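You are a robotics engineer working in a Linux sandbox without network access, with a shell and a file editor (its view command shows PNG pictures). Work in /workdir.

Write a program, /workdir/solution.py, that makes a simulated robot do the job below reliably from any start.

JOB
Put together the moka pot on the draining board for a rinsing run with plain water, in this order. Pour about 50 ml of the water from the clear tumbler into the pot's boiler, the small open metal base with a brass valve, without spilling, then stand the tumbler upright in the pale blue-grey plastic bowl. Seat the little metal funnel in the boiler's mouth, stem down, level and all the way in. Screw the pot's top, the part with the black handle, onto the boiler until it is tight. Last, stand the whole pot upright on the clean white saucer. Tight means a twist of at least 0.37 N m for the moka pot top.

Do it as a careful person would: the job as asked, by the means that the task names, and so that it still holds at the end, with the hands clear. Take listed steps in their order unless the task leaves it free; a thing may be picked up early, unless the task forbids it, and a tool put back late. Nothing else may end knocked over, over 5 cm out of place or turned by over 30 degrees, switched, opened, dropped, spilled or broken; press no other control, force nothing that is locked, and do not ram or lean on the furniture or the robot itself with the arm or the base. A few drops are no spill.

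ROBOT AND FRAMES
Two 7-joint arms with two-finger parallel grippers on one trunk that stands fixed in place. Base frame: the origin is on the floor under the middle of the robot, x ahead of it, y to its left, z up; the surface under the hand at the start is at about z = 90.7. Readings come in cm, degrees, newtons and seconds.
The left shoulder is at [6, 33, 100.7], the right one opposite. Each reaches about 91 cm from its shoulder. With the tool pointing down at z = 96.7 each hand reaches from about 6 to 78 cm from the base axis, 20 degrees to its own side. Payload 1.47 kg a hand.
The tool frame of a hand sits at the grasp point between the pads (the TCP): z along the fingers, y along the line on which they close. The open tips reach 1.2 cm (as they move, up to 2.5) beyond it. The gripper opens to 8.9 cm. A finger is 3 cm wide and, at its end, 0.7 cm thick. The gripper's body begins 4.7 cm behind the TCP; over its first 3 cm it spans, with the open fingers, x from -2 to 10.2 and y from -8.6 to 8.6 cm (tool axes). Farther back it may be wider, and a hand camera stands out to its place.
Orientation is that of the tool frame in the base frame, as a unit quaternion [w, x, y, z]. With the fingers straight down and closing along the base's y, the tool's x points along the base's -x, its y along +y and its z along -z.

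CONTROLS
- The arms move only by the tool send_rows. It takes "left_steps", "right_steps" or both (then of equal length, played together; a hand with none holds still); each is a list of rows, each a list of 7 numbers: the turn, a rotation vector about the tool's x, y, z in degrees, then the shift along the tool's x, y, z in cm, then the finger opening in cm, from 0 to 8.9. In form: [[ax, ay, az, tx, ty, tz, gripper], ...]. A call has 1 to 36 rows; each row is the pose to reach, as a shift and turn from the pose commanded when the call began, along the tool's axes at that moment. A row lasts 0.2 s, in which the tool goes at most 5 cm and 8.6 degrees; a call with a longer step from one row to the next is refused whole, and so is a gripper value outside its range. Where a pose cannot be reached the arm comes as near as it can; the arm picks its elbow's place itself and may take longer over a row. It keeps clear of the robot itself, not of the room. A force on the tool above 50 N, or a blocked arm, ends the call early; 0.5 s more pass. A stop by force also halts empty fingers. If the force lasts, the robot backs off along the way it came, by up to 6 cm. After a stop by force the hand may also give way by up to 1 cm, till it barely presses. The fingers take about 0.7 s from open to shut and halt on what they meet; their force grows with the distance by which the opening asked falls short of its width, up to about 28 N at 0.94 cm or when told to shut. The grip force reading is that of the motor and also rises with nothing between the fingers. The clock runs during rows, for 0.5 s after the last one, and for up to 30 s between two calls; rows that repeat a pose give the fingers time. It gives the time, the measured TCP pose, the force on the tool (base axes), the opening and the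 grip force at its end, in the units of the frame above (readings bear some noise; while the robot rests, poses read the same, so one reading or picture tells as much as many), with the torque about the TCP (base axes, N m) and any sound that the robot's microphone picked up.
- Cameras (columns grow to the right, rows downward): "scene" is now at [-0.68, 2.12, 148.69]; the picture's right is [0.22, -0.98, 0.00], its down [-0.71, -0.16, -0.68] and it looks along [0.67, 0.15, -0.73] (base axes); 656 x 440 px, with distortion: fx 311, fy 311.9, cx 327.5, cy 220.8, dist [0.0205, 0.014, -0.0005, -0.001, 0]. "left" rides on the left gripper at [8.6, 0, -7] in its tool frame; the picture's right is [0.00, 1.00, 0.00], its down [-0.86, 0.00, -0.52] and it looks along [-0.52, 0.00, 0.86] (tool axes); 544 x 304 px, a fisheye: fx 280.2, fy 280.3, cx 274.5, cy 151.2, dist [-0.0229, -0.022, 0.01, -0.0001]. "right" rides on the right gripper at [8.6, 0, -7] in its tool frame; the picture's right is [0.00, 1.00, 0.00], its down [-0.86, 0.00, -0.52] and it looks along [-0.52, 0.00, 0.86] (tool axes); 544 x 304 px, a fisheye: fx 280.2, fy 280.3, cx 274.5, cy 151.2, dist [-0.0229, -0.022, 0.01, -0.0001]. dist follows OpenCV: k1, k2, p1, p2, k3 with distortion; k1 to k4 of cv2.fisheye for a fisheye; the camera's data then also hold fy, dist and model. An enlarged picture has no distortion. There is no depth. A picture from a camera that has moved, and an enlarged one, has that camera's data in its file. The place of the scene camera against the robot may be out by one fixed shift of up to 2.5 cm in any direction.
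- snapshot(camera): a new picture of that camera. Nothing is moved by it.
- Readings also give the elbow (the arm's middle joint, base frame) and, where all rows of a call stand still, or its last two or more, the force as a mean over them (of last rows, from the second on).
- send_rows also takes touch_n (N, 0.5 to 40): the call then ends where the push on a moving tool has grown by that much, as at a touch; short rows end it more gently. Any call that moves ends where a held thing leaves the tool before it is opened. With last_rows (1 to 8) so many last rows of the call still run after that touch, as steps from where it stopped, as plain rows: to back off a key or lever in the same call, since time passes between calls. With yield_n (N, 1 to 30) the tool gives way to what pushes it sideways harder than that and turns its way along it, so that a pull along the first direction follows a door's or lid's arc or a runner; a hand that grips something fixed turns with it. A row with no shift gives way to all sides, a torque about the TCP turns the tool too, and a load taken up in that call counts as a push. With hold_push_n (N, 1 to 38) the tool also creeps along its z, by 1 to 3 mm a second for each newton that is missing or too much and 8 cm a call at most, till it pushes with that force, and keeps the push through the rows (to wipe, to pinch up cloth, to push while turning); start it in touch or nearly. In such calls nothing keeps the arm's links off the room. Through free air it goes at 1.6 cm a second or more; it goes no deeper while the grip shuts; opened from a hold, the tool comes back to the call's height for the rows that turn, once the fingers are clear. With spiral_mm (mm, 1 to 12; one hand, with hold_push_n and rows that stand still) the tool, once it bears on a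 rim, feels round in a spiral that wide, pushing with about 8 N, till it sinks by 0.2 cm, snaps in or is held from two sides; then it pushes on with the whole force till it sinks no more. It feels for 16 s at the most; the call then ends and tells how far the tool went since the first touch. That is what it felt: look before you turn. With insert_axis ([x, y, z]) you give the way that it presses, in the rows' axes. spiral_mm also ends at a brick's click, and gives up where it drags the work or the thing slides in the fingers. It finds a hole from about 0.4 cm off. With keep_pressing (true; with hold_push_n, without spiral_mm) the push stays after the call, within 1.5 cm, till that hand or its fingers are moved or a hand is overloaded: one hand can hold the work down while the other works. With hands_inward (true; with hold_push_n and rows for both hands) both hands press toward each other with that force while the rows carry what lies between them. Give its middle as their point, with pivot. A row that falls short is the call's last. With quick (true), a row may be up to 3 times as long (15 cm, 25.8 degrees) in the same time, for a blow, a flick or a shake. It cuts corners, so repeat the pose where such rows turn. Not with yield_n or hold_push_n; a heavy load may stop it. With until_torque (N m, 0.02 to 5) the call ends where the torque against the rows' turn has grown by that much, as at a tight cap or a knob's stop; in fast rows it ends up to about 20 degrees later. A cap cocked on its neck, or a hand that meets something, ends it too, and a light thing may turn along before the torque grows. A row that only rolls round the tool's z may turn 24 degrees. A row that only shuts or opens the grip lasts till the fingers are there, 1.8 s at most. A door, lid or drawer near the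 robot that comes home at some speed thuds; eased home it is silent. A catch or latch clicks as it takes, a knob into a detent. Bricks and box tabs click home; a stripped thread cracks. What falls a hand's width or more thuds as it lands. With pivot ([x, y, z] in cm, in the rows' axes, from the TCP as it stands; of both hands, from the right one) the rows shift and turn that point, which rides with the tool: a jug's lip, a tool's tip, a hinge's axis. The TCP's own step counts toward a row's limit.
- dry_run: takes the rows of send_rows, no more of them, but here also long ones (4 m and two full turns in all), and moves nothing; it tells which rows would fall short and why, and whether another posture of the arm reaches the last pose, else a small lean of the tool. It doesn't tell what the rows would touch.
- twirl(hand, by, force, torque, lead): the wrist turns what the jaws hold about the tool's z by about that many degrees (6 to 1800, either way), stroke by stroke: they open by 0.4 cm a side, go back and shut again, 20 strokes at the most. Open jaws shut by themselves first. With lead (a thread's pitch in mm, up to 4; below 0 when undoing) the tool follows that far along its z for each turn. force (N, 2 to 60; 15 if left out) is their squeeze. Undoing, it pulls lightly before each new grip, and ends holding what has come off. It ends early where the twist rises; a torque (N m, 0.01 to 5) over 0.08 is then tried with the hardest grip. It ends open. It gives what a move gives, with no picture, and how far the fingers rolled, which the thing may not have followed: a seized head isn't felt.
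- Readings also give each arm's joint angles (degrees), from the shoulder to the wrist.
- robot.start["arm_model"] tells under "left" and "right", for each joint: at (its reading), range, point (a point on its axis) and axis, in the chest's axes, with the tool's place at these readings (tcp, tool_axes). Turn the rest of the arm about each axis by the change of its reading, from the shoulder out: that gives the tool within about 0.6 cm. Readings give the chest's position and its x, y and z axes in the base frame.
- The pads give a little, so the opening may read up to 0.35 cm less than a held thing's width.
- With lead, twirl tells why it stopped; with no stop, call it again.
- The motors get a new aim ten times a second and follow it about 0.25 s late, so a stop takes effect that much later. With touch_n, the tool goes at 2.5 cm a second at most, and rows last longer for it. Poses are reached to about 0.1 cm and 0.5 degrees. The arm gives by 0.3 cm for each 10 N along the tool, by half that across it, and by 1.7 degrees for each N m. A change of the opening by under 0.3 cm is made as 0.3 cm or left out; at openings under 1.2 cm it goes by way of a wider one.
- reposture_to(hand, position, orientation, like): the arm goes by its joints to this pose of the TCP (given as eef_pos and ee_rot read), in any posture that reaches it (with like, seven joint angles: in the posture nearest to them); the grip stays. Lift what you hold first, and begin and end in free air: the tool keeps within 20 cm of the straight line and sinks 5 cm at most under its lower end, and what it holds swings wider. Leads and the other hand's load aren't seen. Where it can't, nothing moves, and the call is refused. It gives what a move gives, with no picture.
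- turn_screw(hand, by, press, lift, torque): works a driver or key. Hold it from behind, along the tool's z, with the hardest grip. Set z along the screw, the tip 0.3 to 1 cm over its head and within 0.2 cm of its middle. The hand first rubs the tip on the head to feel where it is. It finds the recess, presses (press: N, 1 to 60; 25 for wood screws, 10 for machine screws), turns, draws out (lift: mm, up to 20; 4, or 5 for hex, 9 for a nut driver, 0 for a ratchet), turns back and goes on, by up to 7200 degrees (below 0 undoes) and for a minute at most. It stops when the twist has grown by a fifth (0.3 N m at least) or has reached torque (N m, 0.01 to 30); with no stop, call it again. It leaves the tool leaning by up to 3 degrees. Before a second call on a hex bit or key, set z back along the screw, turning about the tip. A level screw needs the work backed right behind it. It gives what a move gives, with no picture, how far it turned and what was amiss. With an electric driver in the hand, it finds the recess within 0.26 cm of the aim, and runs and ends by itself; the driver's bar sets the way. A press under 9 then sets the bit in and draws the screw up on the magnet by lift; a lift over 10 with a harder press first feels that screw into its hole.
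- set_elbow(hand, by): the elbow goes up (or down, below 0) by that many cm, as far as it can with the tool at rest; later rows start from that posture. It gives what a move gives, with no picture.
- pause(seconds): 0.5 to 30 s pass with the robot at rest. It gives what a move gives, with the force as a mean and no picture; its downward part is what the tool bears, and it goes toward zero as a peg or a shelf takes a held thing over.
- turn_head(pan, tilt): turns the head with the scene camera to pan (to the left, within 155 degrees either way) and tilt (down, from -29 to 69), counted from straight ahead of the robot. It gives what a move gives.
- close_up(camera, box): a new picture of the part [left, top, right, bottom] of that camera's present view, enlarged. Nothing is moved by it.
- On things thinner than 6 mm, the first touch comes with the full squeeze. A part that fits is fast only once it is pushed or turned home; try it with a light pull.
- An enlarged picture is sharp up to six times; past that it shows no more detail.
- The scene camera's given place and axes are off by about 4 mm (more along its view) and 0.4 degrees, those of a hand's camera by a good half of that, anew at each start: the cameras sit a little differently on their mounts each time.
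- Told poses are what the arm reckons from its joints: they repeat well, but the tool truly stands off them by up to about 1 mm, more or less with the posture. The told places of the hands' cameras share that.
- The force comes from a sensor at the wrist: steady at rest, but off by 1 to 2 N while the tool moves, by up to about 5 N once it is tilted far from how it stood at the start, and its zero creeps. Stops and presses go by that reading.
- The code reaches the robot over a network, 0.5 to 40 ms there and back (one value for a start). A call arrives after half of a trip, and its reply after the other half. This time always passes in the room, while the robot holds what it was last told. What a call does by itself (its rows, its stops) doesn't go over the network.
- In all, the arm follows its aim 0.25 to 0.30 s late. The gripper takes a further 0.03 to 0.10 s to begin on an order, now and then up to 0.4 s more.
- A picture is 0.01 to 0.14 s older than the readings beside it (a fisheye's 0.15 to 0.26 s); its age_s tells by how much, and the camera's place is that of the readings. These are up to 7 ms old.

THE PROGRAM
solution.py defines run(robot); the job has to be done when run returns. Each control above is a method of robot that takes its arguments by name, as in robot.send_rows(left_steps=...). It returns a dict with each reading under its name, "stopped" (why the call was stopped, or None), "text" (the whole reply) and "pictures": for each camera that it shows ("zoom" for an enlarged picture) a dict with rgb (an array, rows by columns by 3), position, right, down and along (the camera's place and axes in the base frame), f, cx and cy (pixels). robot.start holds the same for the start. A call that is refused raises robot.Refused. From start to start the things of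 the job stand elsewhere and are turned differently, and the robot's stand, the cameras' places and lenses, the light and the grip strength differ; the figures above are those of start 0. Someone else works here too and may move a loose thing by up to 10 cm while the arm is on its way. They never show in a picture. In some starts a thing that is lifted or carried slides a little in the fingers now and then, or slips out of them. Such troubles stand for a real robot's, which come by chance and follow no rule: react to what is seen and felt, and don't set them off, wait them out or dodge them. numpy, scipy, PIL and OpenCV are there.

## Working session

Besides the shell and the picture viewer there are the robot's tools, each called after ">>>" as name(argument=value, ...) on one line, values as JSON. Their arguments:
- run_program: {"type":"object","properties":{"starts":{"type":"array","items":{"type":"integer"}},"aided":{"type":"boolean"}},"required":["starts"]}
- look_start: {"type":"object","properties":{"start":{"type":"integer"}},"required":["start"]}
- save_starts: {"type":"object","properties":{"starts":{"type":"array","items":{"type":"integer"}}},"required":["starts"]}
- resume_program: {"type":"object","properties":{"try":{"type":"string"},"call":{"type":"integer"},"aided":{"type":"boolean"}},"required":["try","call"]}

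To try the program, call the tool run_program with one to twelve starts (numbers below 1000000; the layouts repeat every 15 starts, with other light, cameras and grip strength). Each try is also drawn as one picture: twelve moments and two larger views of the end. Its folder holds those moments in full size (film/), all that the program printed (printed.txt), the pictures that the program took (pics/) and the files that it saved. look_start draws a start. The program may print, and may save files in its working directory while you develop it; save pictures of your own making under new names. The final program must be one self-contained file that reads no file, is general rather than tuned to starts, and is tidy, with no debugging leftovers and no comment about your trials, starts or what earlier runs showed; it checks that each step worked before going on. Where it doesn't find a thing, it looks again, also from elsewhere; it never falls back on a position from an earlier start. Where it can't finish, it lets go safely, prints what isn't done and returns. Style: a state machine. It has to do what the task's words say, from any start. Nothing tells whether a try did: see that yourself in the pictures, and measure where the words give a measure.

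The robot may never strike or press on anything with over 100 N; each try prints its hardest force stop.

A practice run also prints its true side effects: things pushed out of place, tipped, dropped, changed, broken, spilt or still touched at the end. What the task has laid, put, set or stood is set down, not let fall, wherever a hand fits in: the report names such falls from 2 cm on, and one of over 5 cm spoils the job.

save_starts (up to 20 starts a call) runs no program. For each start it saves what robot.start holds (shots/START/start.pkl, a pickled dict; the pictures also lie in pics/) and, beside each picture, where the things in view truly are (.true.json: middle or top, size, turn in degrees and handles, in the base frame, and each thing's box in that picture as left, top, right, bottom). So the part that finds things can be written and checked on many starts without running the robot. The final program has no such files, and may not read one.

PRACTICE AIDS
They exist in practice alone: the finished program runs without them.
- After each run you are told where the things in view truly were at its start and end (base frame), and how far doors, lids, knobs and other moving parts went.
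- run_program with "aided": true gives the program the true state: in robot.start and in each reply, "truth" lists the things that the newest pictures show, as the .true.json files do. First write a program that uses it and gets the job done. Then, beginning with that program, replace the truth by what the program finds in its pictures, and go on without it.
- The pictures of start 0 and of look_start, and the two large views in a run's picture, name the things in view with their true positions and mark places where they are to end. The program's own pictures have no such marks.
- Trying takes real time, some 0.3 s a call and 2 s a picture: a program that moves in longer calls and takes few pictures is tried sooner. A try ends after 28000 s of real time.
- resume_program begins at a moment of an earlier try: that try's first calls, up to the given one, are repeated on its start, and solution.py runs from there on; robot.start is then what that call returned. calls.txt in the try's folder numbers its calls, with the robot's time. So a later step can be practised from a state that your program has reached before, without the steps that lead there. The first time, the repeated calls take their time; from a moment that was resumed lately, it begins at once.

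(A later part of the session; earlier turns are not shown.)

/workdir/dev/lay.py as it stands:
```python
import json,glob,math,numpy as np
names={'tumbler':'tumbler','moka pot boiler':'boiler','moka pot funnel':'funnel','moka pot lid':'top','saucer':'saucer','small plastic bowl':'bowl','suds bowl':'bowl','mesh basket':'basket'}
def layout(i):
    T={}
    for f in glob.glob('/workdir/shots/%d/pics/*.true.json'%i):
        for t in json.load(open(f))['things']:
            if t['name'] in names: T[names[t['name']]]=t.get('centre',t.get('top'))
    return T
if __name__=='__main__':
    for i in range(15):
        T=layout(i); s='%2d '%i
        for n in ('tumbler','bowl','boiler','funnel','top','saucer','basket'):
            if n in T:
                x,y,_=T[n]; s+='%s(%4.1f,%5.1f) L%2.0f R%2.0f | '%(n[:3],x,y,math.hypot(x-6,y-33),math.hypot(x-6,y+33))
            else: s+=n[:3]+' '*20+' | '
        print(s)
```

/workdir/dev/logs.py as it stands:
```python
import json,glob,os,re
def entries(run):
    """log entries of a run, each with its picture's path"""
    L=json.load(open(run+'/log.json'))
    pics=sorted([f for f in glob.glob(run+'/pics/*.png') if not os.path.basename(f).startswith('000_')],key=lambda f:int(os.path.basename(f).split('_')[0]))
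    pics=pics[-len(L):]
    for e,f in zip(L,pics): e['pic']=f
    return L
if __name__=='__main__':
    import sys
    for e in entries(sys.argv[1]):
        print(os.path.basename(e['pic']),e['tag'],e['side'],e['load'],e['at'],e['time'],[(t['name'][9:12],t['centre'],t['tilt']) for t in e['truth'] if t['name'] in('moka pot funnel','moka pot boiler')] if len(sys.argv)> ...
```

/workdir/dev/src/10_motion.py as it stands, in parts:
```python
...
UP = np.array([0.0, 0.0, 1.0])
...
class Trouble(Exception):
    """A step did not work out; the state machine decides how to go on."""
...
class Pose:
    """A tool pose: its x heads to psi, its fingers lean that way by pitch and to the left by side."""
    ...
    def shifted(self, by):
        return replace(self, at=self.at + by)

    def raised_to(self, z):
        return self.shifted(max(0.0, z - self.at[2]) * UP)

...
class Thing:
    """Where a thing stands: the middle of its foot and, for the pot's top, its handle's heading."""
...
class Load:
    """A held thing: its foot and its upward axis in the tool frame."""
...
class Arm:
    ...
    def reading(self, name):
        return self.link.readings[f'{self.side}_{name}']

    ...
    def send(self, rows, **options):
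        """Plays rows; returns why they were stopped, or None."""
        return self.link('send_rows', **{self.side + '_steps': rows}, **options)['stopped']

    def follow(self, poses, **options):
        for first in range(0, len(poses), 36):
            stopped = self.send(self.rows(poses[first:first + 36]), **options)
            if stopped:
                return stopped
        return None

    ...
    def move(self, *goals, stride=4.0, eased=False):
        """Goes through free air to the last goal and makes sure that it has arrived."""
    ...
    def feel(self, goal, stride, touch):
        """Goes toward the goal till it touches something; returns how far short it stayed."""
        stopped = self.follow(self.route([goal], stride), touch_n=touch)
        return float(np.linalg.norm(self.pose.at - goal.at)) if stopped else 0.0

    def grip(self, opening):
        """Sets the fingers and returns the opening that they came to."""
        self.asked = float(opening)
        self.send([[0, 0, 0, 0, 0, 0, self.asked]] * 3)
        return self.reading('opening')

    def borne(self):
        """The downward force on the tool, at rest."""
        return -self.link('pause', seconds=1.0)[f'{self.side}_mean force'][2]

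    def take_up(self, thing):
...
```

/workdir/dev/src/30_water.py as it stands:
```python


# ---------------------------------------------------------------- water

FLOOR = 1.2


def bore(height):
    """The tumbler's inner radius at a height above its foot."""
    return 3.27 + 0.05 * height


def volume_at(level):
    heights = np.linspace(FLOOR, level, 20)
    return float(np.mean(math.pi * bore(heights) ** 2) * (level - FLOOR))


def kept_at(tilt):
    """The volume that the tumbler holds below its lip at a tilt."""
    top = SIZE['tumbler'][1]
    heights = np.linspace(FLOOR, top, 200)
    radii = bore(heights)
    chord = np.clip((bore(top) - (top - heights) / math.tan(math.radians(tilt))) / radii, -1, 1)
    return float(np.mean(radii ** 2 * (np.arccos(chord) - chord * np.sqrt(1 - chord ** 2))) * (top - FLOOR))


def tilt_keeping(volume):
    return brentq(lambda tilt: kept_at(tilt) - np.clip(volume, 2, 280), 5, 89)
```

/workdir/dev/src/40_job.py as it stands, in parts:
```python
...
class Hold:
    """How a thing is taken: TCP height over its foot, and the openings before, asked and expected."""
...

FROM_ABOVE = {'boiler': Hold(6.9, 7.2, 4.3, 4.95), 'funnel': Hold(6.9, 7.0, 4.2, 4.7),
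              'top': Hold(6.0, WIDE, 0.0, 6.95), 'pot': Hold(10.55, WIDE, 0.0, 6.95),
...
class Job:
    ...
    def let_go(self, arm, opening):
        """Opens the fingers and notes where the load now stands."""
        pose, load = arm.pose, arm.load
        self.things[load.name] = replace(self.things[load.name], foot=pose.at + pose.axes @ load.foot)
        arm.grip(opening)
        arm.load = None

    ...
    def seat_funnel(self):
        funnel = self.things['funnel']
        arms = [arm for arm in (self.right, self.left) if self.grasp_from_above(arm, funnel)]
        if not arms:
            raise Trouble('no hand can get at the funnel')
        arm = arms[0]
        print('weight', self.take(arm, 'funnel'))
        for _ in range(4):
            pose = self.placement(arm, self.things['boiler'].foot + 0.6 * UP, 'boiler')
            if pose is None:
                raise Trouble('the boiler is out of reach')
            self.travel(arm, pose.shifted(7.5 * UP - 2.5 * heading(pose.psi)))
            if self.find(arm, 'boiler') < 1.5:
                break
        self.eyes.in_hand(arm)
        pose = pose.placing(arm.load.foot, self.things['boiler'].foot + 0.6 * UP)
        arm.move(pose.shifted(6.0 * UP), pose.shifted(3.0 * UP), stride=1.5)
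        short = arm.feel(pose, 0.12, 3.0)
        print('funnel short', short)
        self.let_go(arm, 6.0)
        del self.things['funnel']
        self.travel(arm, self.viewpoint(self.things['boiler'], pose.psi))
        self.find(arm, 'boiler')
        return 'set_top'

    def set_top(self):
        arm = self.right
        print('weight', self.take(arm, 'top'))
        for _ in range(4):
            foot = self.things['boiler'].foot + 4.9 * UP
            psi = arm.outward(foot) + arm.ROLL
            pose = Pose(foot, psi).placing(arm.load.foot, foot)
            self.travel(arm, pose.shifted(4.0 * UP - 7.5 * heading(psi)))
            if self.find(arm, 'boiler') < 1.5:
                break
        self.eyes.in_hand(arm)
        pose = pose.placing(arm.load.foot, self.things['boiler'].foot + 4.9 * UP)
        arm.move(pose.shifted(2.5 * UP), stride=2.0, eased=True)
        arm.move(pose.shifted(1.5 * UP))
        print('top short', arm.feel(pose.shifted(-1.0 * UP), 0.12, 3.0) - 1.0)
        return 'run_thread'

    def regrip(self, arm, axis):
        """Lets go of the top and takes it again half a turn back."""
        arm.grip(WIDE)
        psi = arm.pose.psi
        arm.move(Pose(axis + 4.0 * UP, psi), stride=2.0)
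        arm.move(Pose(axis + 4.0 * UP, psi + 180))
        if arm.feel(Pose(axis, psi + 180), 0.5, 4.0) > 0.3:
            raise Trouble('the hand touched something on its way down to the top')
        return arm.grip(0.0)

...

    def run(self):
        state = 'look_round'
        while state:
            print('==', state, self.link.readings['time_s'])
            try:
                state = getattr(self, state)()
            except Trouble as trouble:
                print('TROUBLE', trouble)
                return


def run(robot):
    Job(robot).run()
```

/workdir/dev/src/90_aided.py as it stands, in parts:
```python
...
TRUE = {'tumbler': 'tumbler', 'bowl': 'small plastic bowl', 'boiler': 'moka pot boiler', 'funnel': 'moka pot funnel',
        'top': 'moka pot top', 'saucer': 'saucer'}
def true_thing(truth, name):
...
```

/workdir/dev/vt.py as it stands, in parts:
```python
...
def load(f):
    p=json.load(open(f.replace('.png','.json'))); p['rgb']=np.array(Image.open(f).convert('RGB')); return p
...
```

```bash
cd /workdir; ls runs/015_start0 runs/015_start0/film; cat runs/015_start0/printed.txt; python3 dev/logs.py runs/015_start0; cat dev/base.py | head -80; python3 dev/lay.py
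```

```text
runs/015_start0:
calls.txt
film
film.png
log.json
pics
printed.txt
solution.py

runs/015_start0/film:
00_0s.png
01_19s.png
02_37s.png
03_48s.png
04_67s.png
05_86s.png
06_104s.png
07_126s.png
08_155s.png
09_174s.png
10_209s.png
11_239s.png
== look_round 0.0
== calibrate 12.7
== clear_way 42.6
== take_tumbler 42.6
tumbler weight 3.79
   in hand tumbler [-0.02  0.07 -0.02] tilt 0 expected 0 w 7.44
== pour 63.4
   in hand tumbler [ 0.02  0.02 -0.05] tilt 39 expected 39 w 7.44
pour -70 131.6 38.7 64.3 poured 9.2 None
   in hand tumbler [-0.05  0.02 -0.08] tilt 1 expected 1 w 7.44
== rest_tumbler 93.7
   in hand tumbler [ 0.01  0.02 -0.02] tilt 0 expected 0 w 7.44
== stow_tumbler 109.5
   in hand tumbler [-0.02  0.06  0.  ] tilt 0 expected 0 w 7.92
weight 3.9699999999999998
   in hand tumbler [-0.07  0.05 -0.04] tilt 0 expected 0 w 7.92
bowl 0.14494330343401884
== seat_funnel 145.8
   in hand funnel [0.03 0.03 0.01] tilt 0 expected 0 w 4.52
weight 0.3
   in hand funnel [ 0.02  0.04 -0.  ] tilt 0 expected 0 w 4.52
funnel short 1.7360070987045013
== set_top 184.1
   in hand top [-0.06  0.02 -0.05] tilt 0 expected 0 w 6.96
weight 1.25
   in hand top [ 0.01 -0.02 -0.06] tilt 0 expected 0 w 6.96
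top short 1.2457597086552603
== run_thread 217.4
stroke None [-0.07  0.13  1.6 ] [0.07, 0.17, 0.1] [-2.7, -1.8, 11.0]
   in hand top [ 0.04 -0.01 -0.07] tilt 1 expected 1 w 6.96
TROUBLE the hand touched something on its way down to the top
006_left.png survey left None [38.0, 16.05, 128.01] 12.7 
007_zoom.png survey zoom left None [38.0, 16.05, 128.01] 12.7 
008_zoom.png survey zoom left None [38.0, 16.05, 128.01] 12.7 
009_right.png survey right None [37.98, -15.98, 128.03] 12.7 
010_zoom.png survey zoom right None [37.98, -15.98, 128.03] 12.7 
011_zoom.png survey zoom right None [37.98, -15.98, 128.03] 12.7 
018_right.png locate boiler right None [40.9, 11.94, 105.61] 20.1 
019_zoom.png zoom boiler right None [40.9, 11.94, 105.61] 20.1 
023_right.png locate boiler right None [44.68, 8.63, 105.59] 26.6 
024_zoom.png zoom boiler right None [44.68, 8.63, 105.59] 26.6 
031_left.png locate boiler left None [44.18, 12.44, 105.64] 36.6 
032_zoom.png zoom boiler left None [44.18, 12.44, 105.64] 36.6 
035_left.png locate boiler left None [41.48, 8.2, 105.63] 42.6 
036_zoom.png zoom boiler left None [41.48, 8.2, 105.63] 42.6 
041_left.png locate tumbler left None [49.31, 38.93, 104.02] 49.1 
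042_zoom.png zoom tumbler left None [49.31, 38.93, 104.02] 49.1 
044_left.png locate tumbler left None [49.38, 38.94, 97.95] 50.3 
045_zoom.png zoom tumbler left None [49.38, 38.94, 97.95] 50.3 
057_left.png hand left tumbler [53.46, 31.94, 95.49] 63.4 
061_right.png locate boiler right None [38.07, -16.29, 115.53] 68.1 
062_zoom.png zoom boiler right None [38.07, -16.29, 115.53] 68.1 
070_left.png hand left tumbler [40.22, 17.35, 103.32] 78.2 
071_right.png locate boiler right None [38.08, -16.28, 115.54] 78.2 
072_zoom.png zoom boiler right None [38.08, -16.28, 115.54] 78.2 
081_left.png hand left tumbler [41.06, 15.25, 105.38] 93.7 
082_right.png locate boiler right None [38.07, -16.29, 115.54] 93.7 
083_zoom.png zoom boiler right None [38.07, -16.29, 115.54] 93.7 
087_left.png hand left tumbler [53.31, 32.03, 96.06] 98.5 
097_left.png locate tumbler left None [49.33, 38.81, 97.95] 108.6 
098_zoom.png zoom tumbler left None [49.33, 38.81, 97.95] 108.6 
107_left.png locate bowl left None [67.84, 24.92, 113.14] 119.2 
108_zoom.png zoom bowl left None [67.84, 24.92, 113.14] 119.2 
111_left.png locate tumbler left None [51.58, 30.95, 109.56] 122.3 
112_zoom.png zoom tumbler left None [51.58, 30.95, 109.56] 122.3 
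114_left.png locate tumbler left None [54.11, 30.75, 102.69] 123.5 
115_zoom.png zoom tumbler left None [54.11, 30.75, 102.69] 123.5 
123_left.png hand left tumbler [54.12, 30.83, 99.75] 132.4 
126_left.png locate bowl left tumbler [70.27, 24.66, 108.13] 137.4 
127_zoom.png zoom bowl left tumbler [70.27, 24.66, 108.13] 137.4 
128_left.png hand left tumbler [70.27, 24.66, 108.13] 137.4 
135_left.png locate tumbler left None [70.24, 24.62, 107.67] 145.8 
136_zoom.png zoom tumbler left None [70.24, 24.62, 107.67] 145.8 
142_right.png locate funnel right None [64.67, -13.57, 103.32] 154.8 
143_zoom.png zoom funnel right None [64.67, -13.57, 103.32] 154.8 
147_right.png locate funnel right None [65.68, -11.23, 102.16] 157.3 
148_zoom.png zoom funnel right None [65.68, -11.23, 102.16] 157.3 
158_right.png hand right funnel [65.71, -11.24, 99.04] 167.9 
163_right.png locate boiler right funnel [41.81, 8.16, 105.48] 175.2 
164_zoom.png zoom boiler right funnel [41.81, 8.16, 105.48] 175.2 
165_right.png hand right funnel [41.81, 8.16, 105.48] 175.2 
173_right.png locate boiler right None [41.79, 8.04, 105.6] 184.1 
174_zoom.png zoom boiler right None [41.79, 8.04, 105.6] 184.1 
179_right.png locate top right None [61.0, 0.6, 110.71] 189.2 
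180_zoom.png zoom top right None [61.0, 0.6, 110.71] 189.2 
184_right.png locate top right None [61.01, 2.99, 101.07] 192.1 
185_zoom.png zoom top right None [61.01, 2.99, 101.07] 192.1 
193_right.png hand right top [60.98, 3.07, 98.12] 201.3 
197_right.png locate boiler right top [49.23, 14.24, 105.54] 210.8 
198_zoom.png zoom boiler right top [49.23, 14.24, 105.54] 210.8 
199_right.png hand right top [49.23, 14.24, 105.54] 210.8 
208_right.png hand right top [42.81, 10.43, 102.7] 225.4 
import math, time, pickle
import numpy as np
import cv2
from scipy.spatial.transform import Rotation as Rot

def quat_mat(q):
    return Rot.from_quat([q[1], q[2], q[3], q[0]]).as_matrix()
def mat_quat(R):
    x, y, z, w = Rot.from_matrix(R).as_quat()
    return [float(w), float(x), float(y), float(z)]
def rot(axis, deg):
    a = np.asarray(axis, float)
    return Rot.from_rotvec(a / np.linalg.norm(a) * math.radians(deg)).as_matrix()
DOWN = np.diag([-1., 1., -1.])
def tool(yaw=0, pitch=0):
    """pitch>0: fingers lean toward the heading `yaw`, camera below/behind"""
    return rot([0, 0, 1], yaw) @ rot([0, 1, 0], -pitch) @ DOWN

class Bot:
    def __init__(s, robot):
        s.r = robot; s.last = robot.start
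        s.grip = {h: min(8.9, robot.start[h + '_opening'] + .02) for h in ('left', 'right')}
        s.truth = {}
        s.note(robot.start)
    def note(s, rep):
        if 'left_eef_pos' in rep: s.last = rep
        for t in rep.get('truth', []) or []:
            s.truth[t['name']] = t
        return rep
    def pose(s, h):
        return np.array(s.last[h + '_eef_pos'], float), quat_mat(s.last[h + '_ee_rot'])
    def rows(s, h, p, R, g=None, v=4.0, w=8.0):
        p0, R0 = s.pose(h)
        d = R0.T @ (np.asarray(p, float) - p0)
        rv = np.degrees(Rot.from_matrix(R0.T @ R).as_rotvec())
        n = max(1, math.ceil(np.linalg.norm(d) / v), math.ceil(np.linalg.norm(rv) / w))
        g = s.grip[h] if g is None else g
        s.grip[h] = g
        return [[*map(float, rv * k / n), *map(float, d * k / n), float(g)] for k in range(1, n + 1)]
    def move(s, h, p, R, g=None, v=4.0, w=8.0, **kw):
        while True:
            rows = s.rows(h, p, R, g, v, w)
            rep = s.note(s.r.send_rows(**{h + '_steps': rows[:36]}, **kw))
            if len(rows) <= 36 or rep['stopped']: return rep
    def show(s, tag=''):
        print('##', tag); print(s.last['text'])

class Cam:
    def __init__(s, p):
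        s.rgb = p.get('rgb'); s.pos = np.array(p['position'], float)
        M = np.array([p['right'], p['down'], p['along']], float)
        u, _, vt = np.linalg.svd(M); s.R = u @ vt
        s.fx = p['f']; s.fy = p.get('fy', p['f']); s.cx = p['cx']; s.cy = p['cy']
        s.dist = np.array(p['dist'], float) if p.get('dist') is not None else None
        s.model = p.get('model')
    def project(s, P):
        P = np.asarray(P, float); q = (P - s.pos) @ s.R.T
        x, y, z = q[..., 0], q[..., 1], q[..., 2]
        if s.model == 'fisheye':
            r = np.hypot(x, y) + 1e-12; th = np.arctan2(r, z); k = s.dist; t2 = th * th
            d = th * (1 + t2 * (k[0] + t2 * (k[1] + t2 * (k[2] + t2 * k[3])))) / r
            a, b = x * d, y * d
        else:
            a, b = x / z, y / z
            if s.model == 'radial':
                k1, k2, p1, p2, k3 = s.dist; r2 = a * a + b * b
                g = 1 + r2 * (k1 + r2 * (k2 + r2 * k3))
                a, b = a * g + 2 * p1 * a * b + p2 * (r2 + 2 * a * a), b * g + p1 * (r2 + 2 * b * b) + 2 * p2 * a * b
        return np.stack([a * s.fx + s.cx, b * s.fy + s.cy], -1)

CAM_AT = np.array([8.6, 0, -7.])
def zoom(b, camera, P, half):
    """close-up round the world point P; half = half size in px of the plain picture"""
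    rep = b.note(b.r.snapshot(camera=camera))
    cx, cy = Cam(rep['pictures'][camera]).project(P)
    z = b.r.close_up(camera=camera, box=[cx-half, cy-half, cx+half, cy+half])
    return Cam(z['pictures']['zoom'])

def ray(cam, uv):
    uv = np.asarray(uv, float)
 0 tum(54.1, 30.7) L48 R80 | bow                     | boi(42.8, 10.3) L43 R57 | fun(65.7,-11.3) L74 R64 | top(61.0,  3.1) L63 R66 | sau(45.9,-13.5) L61 R44 | bas                     | 
 1 tum(44.0, 34.7) L38 R78 | bow                     | boi(42.3, 15.7) L40 R61 | fun(40.0,  0.5) L47 R48 | top(56.0,  6.6) L57 R64 | sau(54.6,-17.0) L70 R51 | bas                     | 
 2 tum(47.8, 34.3) L42 R79 | bow                     | boi(54.0, 17.6) L50 R70 | fun(39.3, 20.2) L36 R63 | top(56.0,  1.2) L59 R61 | sau(49.0,-21.3) L69 R45 | bas                     | 
 3 tum(46.5, 27.2) L41 R73 | bow                     | boi(42.3,  5.7) L45 R53 | fun(36.6, 18.7) L34 R60 | top(56.0,  1.0) L59 R60 | sau(44.6,-20.9) L66 R40 | bas                     | 
 4 tum(61.0, 25.6) L55 R80 | bow(55.8,  9.9) L55 R66 | boi(38.5,  7.7) L41 R52 | fun(36.6,-16.1) L58 R35 | top(56.0, -5.5) L63 R57 | sau(57.8,-29.6) L81 R52 | bas                     | 
 5 tum(56.9, 40.2) L51 R89 | bow                     | boi(42.5, 10.6) L43 R57 | fun(43.1,  0.9) L49 R50 | top(58.2, -1.9) L63 R61 | sau(57.8,-20.0) L74 R53 | bas                     | 
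 6 tum(42.4, 22.0) L38 R66 | bow(67.3,  8.3) L66 R74 | boi(51.1,  7.9) L52 R61 | fun(45.9, -4.1) L54 R49 | top(61.0, -8.4) L69 R60 | sau(45.6,-22.8) L68 R41 | bas                     | 
 7 tum(40.8, 30.0) L35 R72 | bow                     | boi(39.3, 17.8) L37 R61 | fun(50.0, 11.6) L49 R63 | top(56.0,  1.9) L59 R61 | sau(46.1,-21.0) L67 R42 | bas                     | 
 8 tum(56.6, 11.4) L55 R67 | bow(61.1, 27.5) L55 R82 | boi(41.1,  8.7) L43 R55 | fun(44.9, 21.5) L41 R67 | top(56.0, -2.3) L61 R59 | sau(42.2, -7.2) L54 R44 | bas                     | 
 9 tum(47.4, 27.7) L42 R73 | bow                     | boi(60.9, 13.2) L58 R72 | fun(49.3,  9.6) L49 R61 | top                     | sau(68.0,-22.3) L83 R63 | bas                     | 
10 tum(48.5, 17.0) L45 R66 | bow(68.1,  9.3) L66 R75 | boi(38.5,  5.3) L43 R50 | fun(39.4,-14.8) L58 R38 | top(50.7,-11.9) L63 R49 | sau(48.8,-28.6) L75 R43 | bas                     | 
11 tum(50.5, 38.6) L45 R84 | bow                     | boi(47.7, 12.9) L46 R62 | fun(42.0,  0.2) L49 R49 | top(61.0,  4.7) L62 R67 | sau(59.8,-17.7) L74 R56 | bas                     | 
12 tum(42.2, 30.9) L36 R73 | bow                     | boi(51.5,  8.3) L52 R61 | fun(49.4, -4.1) L57 R52 | top(58.2, -6.9) L66 R58 | sau(53.2,-25.6) L75 R48 | bas                     | 
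13 tum(46.6, 25.6) L41 R71 | bow(61.9, 26.2) L56 R81 | boi(38.3, -4.6) L50 R43 | fun(56.7, -3.3) L62 R59 | top(52.6,-11.9) L65 R51 | sau(54.3,-30.9) L80 R48 | bas                     | 
14 tum(45.7, 26.8) L40 R72 | bow                     | boi(50.2,-14.3) L65 R48 | fun(53.0, 10.6) L52 R64 | top(61.0, -6.6) L68 R61 | sau(51.9,-29.6) L78 R46 | bas                     | 
```

```bash
cd /workdir; cat runs/018_start0/printed.txt; tail -5 runs/018_start0/calls.txt; cat runs/017_start0/printed.txt | head -60
```

```text
touch 186.8 [-0.08  0.05  1.28] [-0.15  0.03  0.42] [0.05, -0.02, 0.0] 4.52 stopped in row 15 (right hand): the force on the t
      [('boiler', [42.8, 10.3, 93.3], 0), ('funnel', [42.8, 10.3, 95.0], 0)]
touch 192.4 [0.07 0.1  1.68] [-0.31 -0.5   0.17] [0.05, 0.0, 0.0] 4.52 stopped in row 10 (right hand): the force on the t
  press 193.9 [0.06 0.11 1.67] [-0.4  -0.87  2.1 ] [0.05, -0.01, 0.0] 4.52 
  press 195.5 [ 0.06 -0.03  1.69] [-0.27  0.2   2.04] [0.03, -0.03, 0.0] 4.52 
  press 197.0 [0.03 0.04 1.66] [ 0.   -0.48  1.93] [0.08, -0.05, 0.01] 4.52 
  press 198.6 [ 0.01 -0.01  1.5 ] [-0.04 -0.03  0.32] [0.03, -0.02, 0.0] 4.52 
  press 200.1 [-0.06 -0.08  1.04] [-0.1  -0.05 -0.16] [0.05, -0.02, 0.01] 4.52 
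      [('boiler', [42.8, 10.2, 93.3], 0), ('funnel', [42.8, 10.2, 94.8], 0)]
touch 205.7 [ 0.02 -0.19  1.71] [-0.01  0.15  0.29] [0.04, 0.0, 0.0] 4.52 stopped in row 9 (right hand): the force on the to
  press 207.3 [ 0.02 -0.18  1.7 ] [0.14 0.03 2.05] [0.01, 0.0, 0.01] 4.52 
  press 208.8 [ 0.05 -0.16  1.7 ] [-0.53 -0.05  1.71] [0.06, -0.03, 0.0] 4.52 
  press 210.4 [ 0.04 -0.15  1.7 ] [0.06 0.05 2.51] [0.01, -0.03, 0.01] 4.52 
  press 211.9 [ 0.04 -0.15  1.69] [0.04 0.11 2.02] [-0.01, -0.05, 0.0] 4.52 
  press 213.4 [ 0.08 -0.04  1.71] [-0.26 -0.17  1.51] [0.05, -0.03, 0.01] 4.52 
  press 215.0 [ 0.08 -0.03  1.7 ] [-0.23 -0.16  2.41] [0.02, -0.06, 0.0] 4.52 
      [('boiler', [42.8, 10.2, 93.3], 0), ('funnel', [42.9, 10.2, 95.4], 0)]
touch 220.3 [ 0.15 -0.07  1.7 ] [-0.03 -0.04  0.44] [0.08, -0.03, 0.0] 4.52 stopped in row 9 (right hand): the force on the to
  press 221.8 [ 0.2  -0.04  1.69] [-0.86 -0.29  2.1 ] [0.04, -0.06, -0.01] 4.52 
  press 223.3 [ 0.13 -0.06  1.66] [-0.05  0.05  1.97] [0.03, -0.05, 0.0] 4.52 
  press 224.9 [0.03 0.02 1.5 ] [ 0.13 -0.03  0.34] [0.07, -0.05, 0.0] 4.52 
  press 226.4 [ 0.15 -0.04  1.05] [-0.04  0.19  0.15] [0.05, -0.01, 0.01] 4.52 
      [('boiler', [43.0, 10.2, 93.3], 0), ('funnel', [43.0, 10.2, 94.8], 0)]
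176 221.8 s send_rows
177 223.3 s send_rows
178 224.9 s send_rows
179 226.4 s send_rows
180 226.4 s snapshot
push 0 182.4 [0.   0.19 1.89] [-0.19, -0.21, -0.06] [0.01, -0.03, 0.01] 4.52
push 1 184.1 [0.   0.17 1.8 ] [-0.16, -0.12, -0.11] [0.02, -0.01, 0.02] 4.52
push 2 185.9 [-0.01  0.2   1.7 ] [0.17, -0.58, 2.35] [0.07, -0.04, 0.01] 4.52
push 3 187.6 [-0.01  0.2   1.7 ] [0.04, -1.1, 4.3] [0.06, 0.01, 0.02] 4.52
push 4 189.4 [-0.03  0.18  1.62] [-0.18, -1.79, 5.34] [0.06, 0.0, 0.01] 4.52
push 5 191.1 [-0.02  0.18  1.6 ] [-0.23, -2.18, 6.74] [-0.01, -0.05, 0.03] 4.48
      [('boiler', [42.8, 10.3, 93.3], 0), ('funnel', [42.9, 10.5, 95.4], 2)]
['time_s: 197.4', "right joints allow a turn about the tool's z of: [180.0, -200.0]", 'the right tool went since the first touch: [0.16, 0.0, -0.65]', 'stopped in row 3 (right hand): it sank and bears again, or is held from two sides; the commanded pose is now the measured one']
spiral 198.4 [0.03 0.02 0.96] [-0.07, -0.1, 0.31] [0.03, 0.0, 0.01] 4.44
      [('boiler', [42.7, 10.3, 93.3], 0), ('funnel', [42.4, 10.3, 95.1], 10)]
['time_s: 204.5', "right joints allow a turn about the tool's z of: [180.0, -190.0]", 'the right tool went since the first touch: [-0.01, 0.05, -1.21]', 'stopped in row 3 (right hand): it sank and bears again, or is held from two sides; the commanded pose is now the measured one']
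spiral 205.5 [ 0.1  -0.05  0.36] [-0.25, -0.25, 0.49] [0.05, -0.04, 0.01] 4.44
      [('boiler', [42.8, 10.2, 93.3], 0), ('funnel', [42.5, 10.2, 94.5], 9)]
```

```bash
cd /workdir; python3 - <<'E'
import re
p='dev/src/40_job.py'; s=open(p).read()
old=s[s.index("        arm.move(pose.shifted(6.0 * UP), pose.shifted(3.0 * UP), stride=1.5)\n        short"):s.index("        del self.things['funnel']")]
new='''        arm.move(pose.shifted(6.0 * UP), pose.shifted(3.0 * UP), stride=1.5)
        self.seat = pose
        return 'sink_funnel'

    def feel_for_mouth(self, arm, seat):
        """Pokes the held funnel at the likeliest places till its cup sinks into the boiler's mouth."""
        places = np.array([[x, y, 0.0] for x in np.linspace(-0.4, 0.4, 41) for y in np.linspace(-0.4, 0.4, 41)])
        belief = -0.5 * (places ** 2).sum(1) / 0.15 ** 2
        height = 2.4
        for _ in range(16):
            aim = seat.shifted(places[belief.argmax()])
            arm.follow([arm.pose.raised_to(seat.at[2] + height), aim.shifted(height * UP)])
            free = arm.force()
            arm.feel(aim.shifted(0.9 * UP), 0.06, 1.2)
            height = arm.pose.at[2] - seat.at[2]
            print('  poke', (aim.at - seat.at).round(2), (arm.pose.at - seat.at).round(2))
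            if height > 1.15:
                arm.send([[0, 0, 0, 0, 0, 0, arm.asked]] * 5, hold_push_n=2.0)
                print('     press', (arm.pose.at - seat.at).round(2), (np.array(arm.reading('mean force')) - free).round(2), arm.reading('torque'))
            if arm.pose.at[2] - seat.at[2] < max(1.15, height - 0.2):
                return
            push = (arm.reading('mean force') - free) * [1, 1, 0]
            ways = (seat.at + places - arm.pose.at) * [1, 1, 0]
            lengths = np.linalg.norm(ways, axis=1) + 1e-6
            belief += ways @ push / lengths * 2.5 / max(1.0, np.linalg.norm(push) / 0.6) - 3.0 * np.exp(-(lengths / 0.08) ** 4)
            height += 0.3
        raise Trouble("the funnel does not go into the boiler's mouth")

    def sink_funnel(self):
        arm, pose = self.right if self.right.load else self.left, self.seat
        self.feel_for_mouth(arm, pose)
        arm.feel(replace(arm.pose, at=np.array([*arm.pose.at[:2], pose.at[2]])), 0.08, 2.0)
        print('funnel down', (arm.pose.at - pose.at).round(2))
        self.let_go(arm, 6.0)
'''
s=s.replace(old,new)
s=s.replace("'funnel': Hold(6.9, 7.0, 4.2, 4.7)","'funnel': Hold(6.9, 7.0, 0.0, 4.55)")
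s=s.replace("""    def run(self):
        state = 'look_round'
""","""    def run(self, state='look_round'):
""")
s=s[:s.index("\n\ndef run(robot):")]
open(p,'w').write(s)
p='dev/src/10_motion.py'; s=open(p).read()
s=s.replace('''    def borne(self):
        """The downward force on the tool, at rest."""
        return -self.link('pause', seconds=1.0)[f'{self.side}_mean force'][2]
''','''    def force(self, seconds=0.5):
        """The mean force on the tool, at rest."""
        return np.array(self.link('pause', seconds=seconds)[f'{self.side}_mean force'], float)

    def borne(self):
        return -self.force(1.0)[2]
''')
open(p,'w').write(s)
E
cat > dev/src/95_run.py <<'E'


def run(robot):
    Job(robot).run()
E
cat > dev/r1.py <<'E'

def run(robot):
    rep = robot.snapshot(camera='scene'); robot.start.update(robot.pause(seconds=.5))
    job = Job(robot); arm = job.right
    for n in TRUE:
        t = true_thing(rep['truth'], n)
        if t: job.things[n] = t
    job.things['boiler'] = Thing('boiler', np.array([42.83, 10.25, 90.55]))
    job.things['funnel'] = Thing('funnel', np.array([42.83, 10.25, 94.15]))
    job.things.setdefault('top', Thing('top', np.array([61., 3.1, 90.55]), -90))
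    job.things.setdefault('saucer', Thing('saucer', np.array([45.9, -13.5, 90.65])))
    print(job.things)
    arm.grip(0); arm.load = Load('funnel', np.array([0, 0, 6.9]), np.array([0, 0, -1.]))
    job.seat = Pose(np.array([42.85 + .03, 10.26 - .16, 98.05]), arm.pose.psi)
    job.run('sink_funnel')
E
cat > dev/mk.sh <<'E'
#!/bin/bash
cd /workdir; cat dev/src/10_motion.py dev/src/20_vision.py dev/src/30_water.py dev/src/40_job.py dev/src/90_aided.py ${1:-dev/src/95_run.py} > solution.py; python3 -c "import solution"
E
grep -n arm_model -r runs/015_start0/printed.txt | head -1; dev/mk.sh dev/r1.py; grep -n "robot.start\|b = Bot" dev/e9.py | head
```

```text
2:    rep = robot.pause(seconds=.5); robot.start.update(rep)
3:    b = Bot(robot); h = 'right'
```

```bash
cd /workdir; python3 - <<'E'
import pickle
s=pickle.load(open('shots/0/start.pkl','rb'))
print(s.keys()); print(s['arm_model']['left']['point'][0], s['arm_model']['right']['point'][0])
E
sed -i "s|    job = Job(robot); arm = job.right|    robot.start.setdefault('arm_model', {'left': {'point': [[6, 33, 0]]}, 'right': {'point': [[6, -33, 0]]}})\n    job = Job(robot); arm = job.right|" dev/r1.py; dev/mk.sh dev/r1.py
```

```text
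dict_keys(['stopped', 'text', 'time_s', 'left_eef_pos', 'left_ee_rot', 'left_contact_force', 'left_torque', 'left_opening', 'left_grip_force', 'left_joint angles', 'left_elbow', 'right_eef_pos', 'right_ee_rot', 'right_contact_force', 'right_torque', 'right_opening', 'right_grip_force', 'right_joint angles', 'right_elbow', 'chest position', 'chest axes', 'head pan, tilt', 'pictures', 'arm_model'])
[6.0, 33.0, 0.0] [6.0, -33.0, 0.0]
```

>>> resume_program(try="runs/015_start0", call=143, aided=true)

```text
start 0: the program ran to its end; ended at 400 s after 138 calls; force stops 0; side effects: none; picture: runs/019_start0/film.png
truly, at the start (base frame, cm): tumbler middle [54.1, 30.7, 95.0], turned -146.0 degrees; moka pot boiler middle [42.8, 10.3, 93.3], turned 144.0 degrees; moka pot funnel middle [65.7, -11.3, 93.2], turned -2.0 degrees; moka boiler top [42.8, 10.2, 90.9], turned 144.0 degrees; saucer middle [45.9, -13.5, 91.7], turned -151.0 degrees; moka pot lid middle [61.0, 3.1, 98.3], turned to -0.0 degrees (shut 0.0, open 110.0); moka pot top middle [61.0, 1.8, 94.0], turned -90.0 degrees
truly, at the end (base frame, cm): tumbler middle [70.2, 24.7, 95.4], turned 165.0 degrees; moka pot boiler middle [45.8, -13.5, 94.1], turned -41.0 degrees; suds bowl top [70.3, 24.6, 90.8], turned 112.0 degrees; moka boiler top [45.9, -13.5, 91.7], turned -41.0 degrees; saucer middle [45.9, -13.5, 91.7], turned -151.0 degrees; eleventh curtain ring middle [28.2, 48.5, 83.7], slid to -0.0 (shut 0.0, open 47.1); twelfth curtain ring middle [28.2, 43.9, 83.7], slid to 0.0 (shut 0.0, open 50.9); thirteenth curtain ring middle [28.2, 38.8, 83.7], slid to -0.0 (shut 0.0, open 55.2); tenth curtain ring middle [28.2, 56.7, 83.8], slid to -0.0 (shut 0.0, open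 39.7); moka pot lid middle [45.9, -13.4, 103.5], turned to -0.0 degrees (shut 0.0, open 110.0); ninth curtain ring middle [28.2, 62.4, 83.8], slid to 0.0 (shut 0.0, open 34.8); mug middle [61.5, -61.5, 96.7], turned -55.0 degrees; moka pot top middle [47.1, -13.2, 99.3], turned 11.0 degrees; worn scouring pad middle [62.2, -48.5, 92.6]; eighth curtain ring middle [28.2, 68.4, 83.9], slid to -0.0 (shut 0.0, open 29.5)
truly, parts that move: moka pot lid turns from 0 (shut) to 110 (open) degrees: -0 at the start, -0 to -0 on the way, -0 at the end; dishwasher start key slides from 0 (shut) to 2 (open) mm: -0 at the start, -0 to -0 on the way, -0 at the end; dishwasher power key slides from 0 (shut) to 2 (open) mm: -0 at the start, -0 to -0 on the way, -0 at the end; thirteenth curtain ring slides from 0 (shut) to 552 (open) mm: -0 at the start, -0 to -0 on the way, -0 at the end; eleventh curtain ring slides from 0 (shut) to 471 (open) mm: -0 at the start, -0 to -0 on the way, -0 at the end; twelfth curtain ring slides from 0 (shut) to 509 (open) mm: 0 at the start, 0 to 0 on the way, 0 at the end; dishwasher programme dial turns from 0 (shut) to 180 (open) degrees: 0 at the start, 0 to 0 on the way, 0 at the end; tenth curtain ring slides from 0 (shut) to 397 (open) mm: -0 at the start, -0 to -0 on the way, -0 at the end
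{'tumbler': Thing(name='tumbler', foot=array([70.2  , 24.7  , 90.825]), handle=None), 'bowl': Thing(name='bowl', foot=array([70.3  , 24.6  , 90.425]), handle=None), 'boiler': Thing(name='boiler', foot=array([42.83, 10.25, 90.55]), handle=None), 'funnel': Thing(name='funnel', foot=array([42.83, 10.25, 94.15]), handle=None), 'top': Thing(name='top', foot=array([61.   ,  3.1  , 90.555]), handle=-90.0), 'saucer': Thing(name='saucer', foot=array([ 45.9, -13.5,  90.7]), handle=None)}
== sink_funnel 180.3
  poke [0. 0. 0.] [0.06 0.01 1.74]
     press [0.05 0.02 1.72] [-0.33  0.44  1.82] [0.01, -0.04, 0.0]
  poke [-0.04  0.1   0.  ] [-0.04  0.13  0.9 ]
funnel down [-0.03  0.15  0.4 ]
== set_top 199.1
   in hand top [-0.08 -0.08  0.  ] tilt 0 expected 0 w 6.96
weight 1.2799999999999998
   in hand top [ 0.03 -0.01  0.03] tilt 0 expected 0 w 6.96
top short 0.5952010578438289
== run_thread 230.3
stroke None [0.11 0.07 0.09] [-0.18, -0.09, 0.06] [1.3, 1.1, 10.0]
   in hand top [ 0.07  0.02 -0.09] tilt 0 expected 1 w 6.96
regrip 6.96
stroke None [ 0.29  0.11 -0.11] [-0.17, -0.26, 0.07] [4.2, 1.5, 10.8]
   in hand top [ 0.14  0.05 -0.19] tilt 0 expected 1 w 6.96
regrip 6.96
stroke None [ 0.15  0.06 -0.01] [-0.18, 0.01, 0.15] [1.2, -0.5, 12.0]
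   in hand top [ 0.16  0.02 -0.01] tilt 0 expected 1 w 6.96
regrip 6.96
== tighten 288.3
pot weight 2.9
   in hand top [-0.02 -0.05  0.08] tilt 0 expected 0 w 6.96
boiler width 6.84
twist 0.01 -14 [0.01, -0.03, 0.03]
twist -0.29 -16 [0.05, -0.09, 0.32]
twist -0.07 -42 [-0.03, -0.05, 0.14]
twist -0.17 -44 [0.1, -0.06, 0.21]
twist -0.25 -45 [-0.06, -0.04, 0.36]
twist -0.22 -48 [-0.1, -0.03, 0.27]
twist -0.26 -50 [0.03, -0.02, 0.32]
twist -0.27 -52 [0.04, -0.07, 0.4]
twist -0.24 -54 [-0.02, -0.03, 0.33]
twist -0.14 -56 [0.03, 0.0, 0.25]
twist -0.18 -58 [0.12, -0.07, 0.27]
twist -0.3 -60 [-0.08, -0.02, 0.35]
twist -0.04 -63 [0.06, -0.08, 0.12]
twist 0.06 -64 [0.07, 0.0, 0.05]
twist -0.2 -65 [0.06, -0.08, 0.31]
twist -0.44 -68 [-0.03, -0.01, 0.52]
twist 0.66 -121 [-0.02, -0.14, -0.55]
== serve 378.9
   in hand top [-0.03 -0.02  0.07] tilt 0 expected 0 w 6.96
saucer -0.17995891293875843
```

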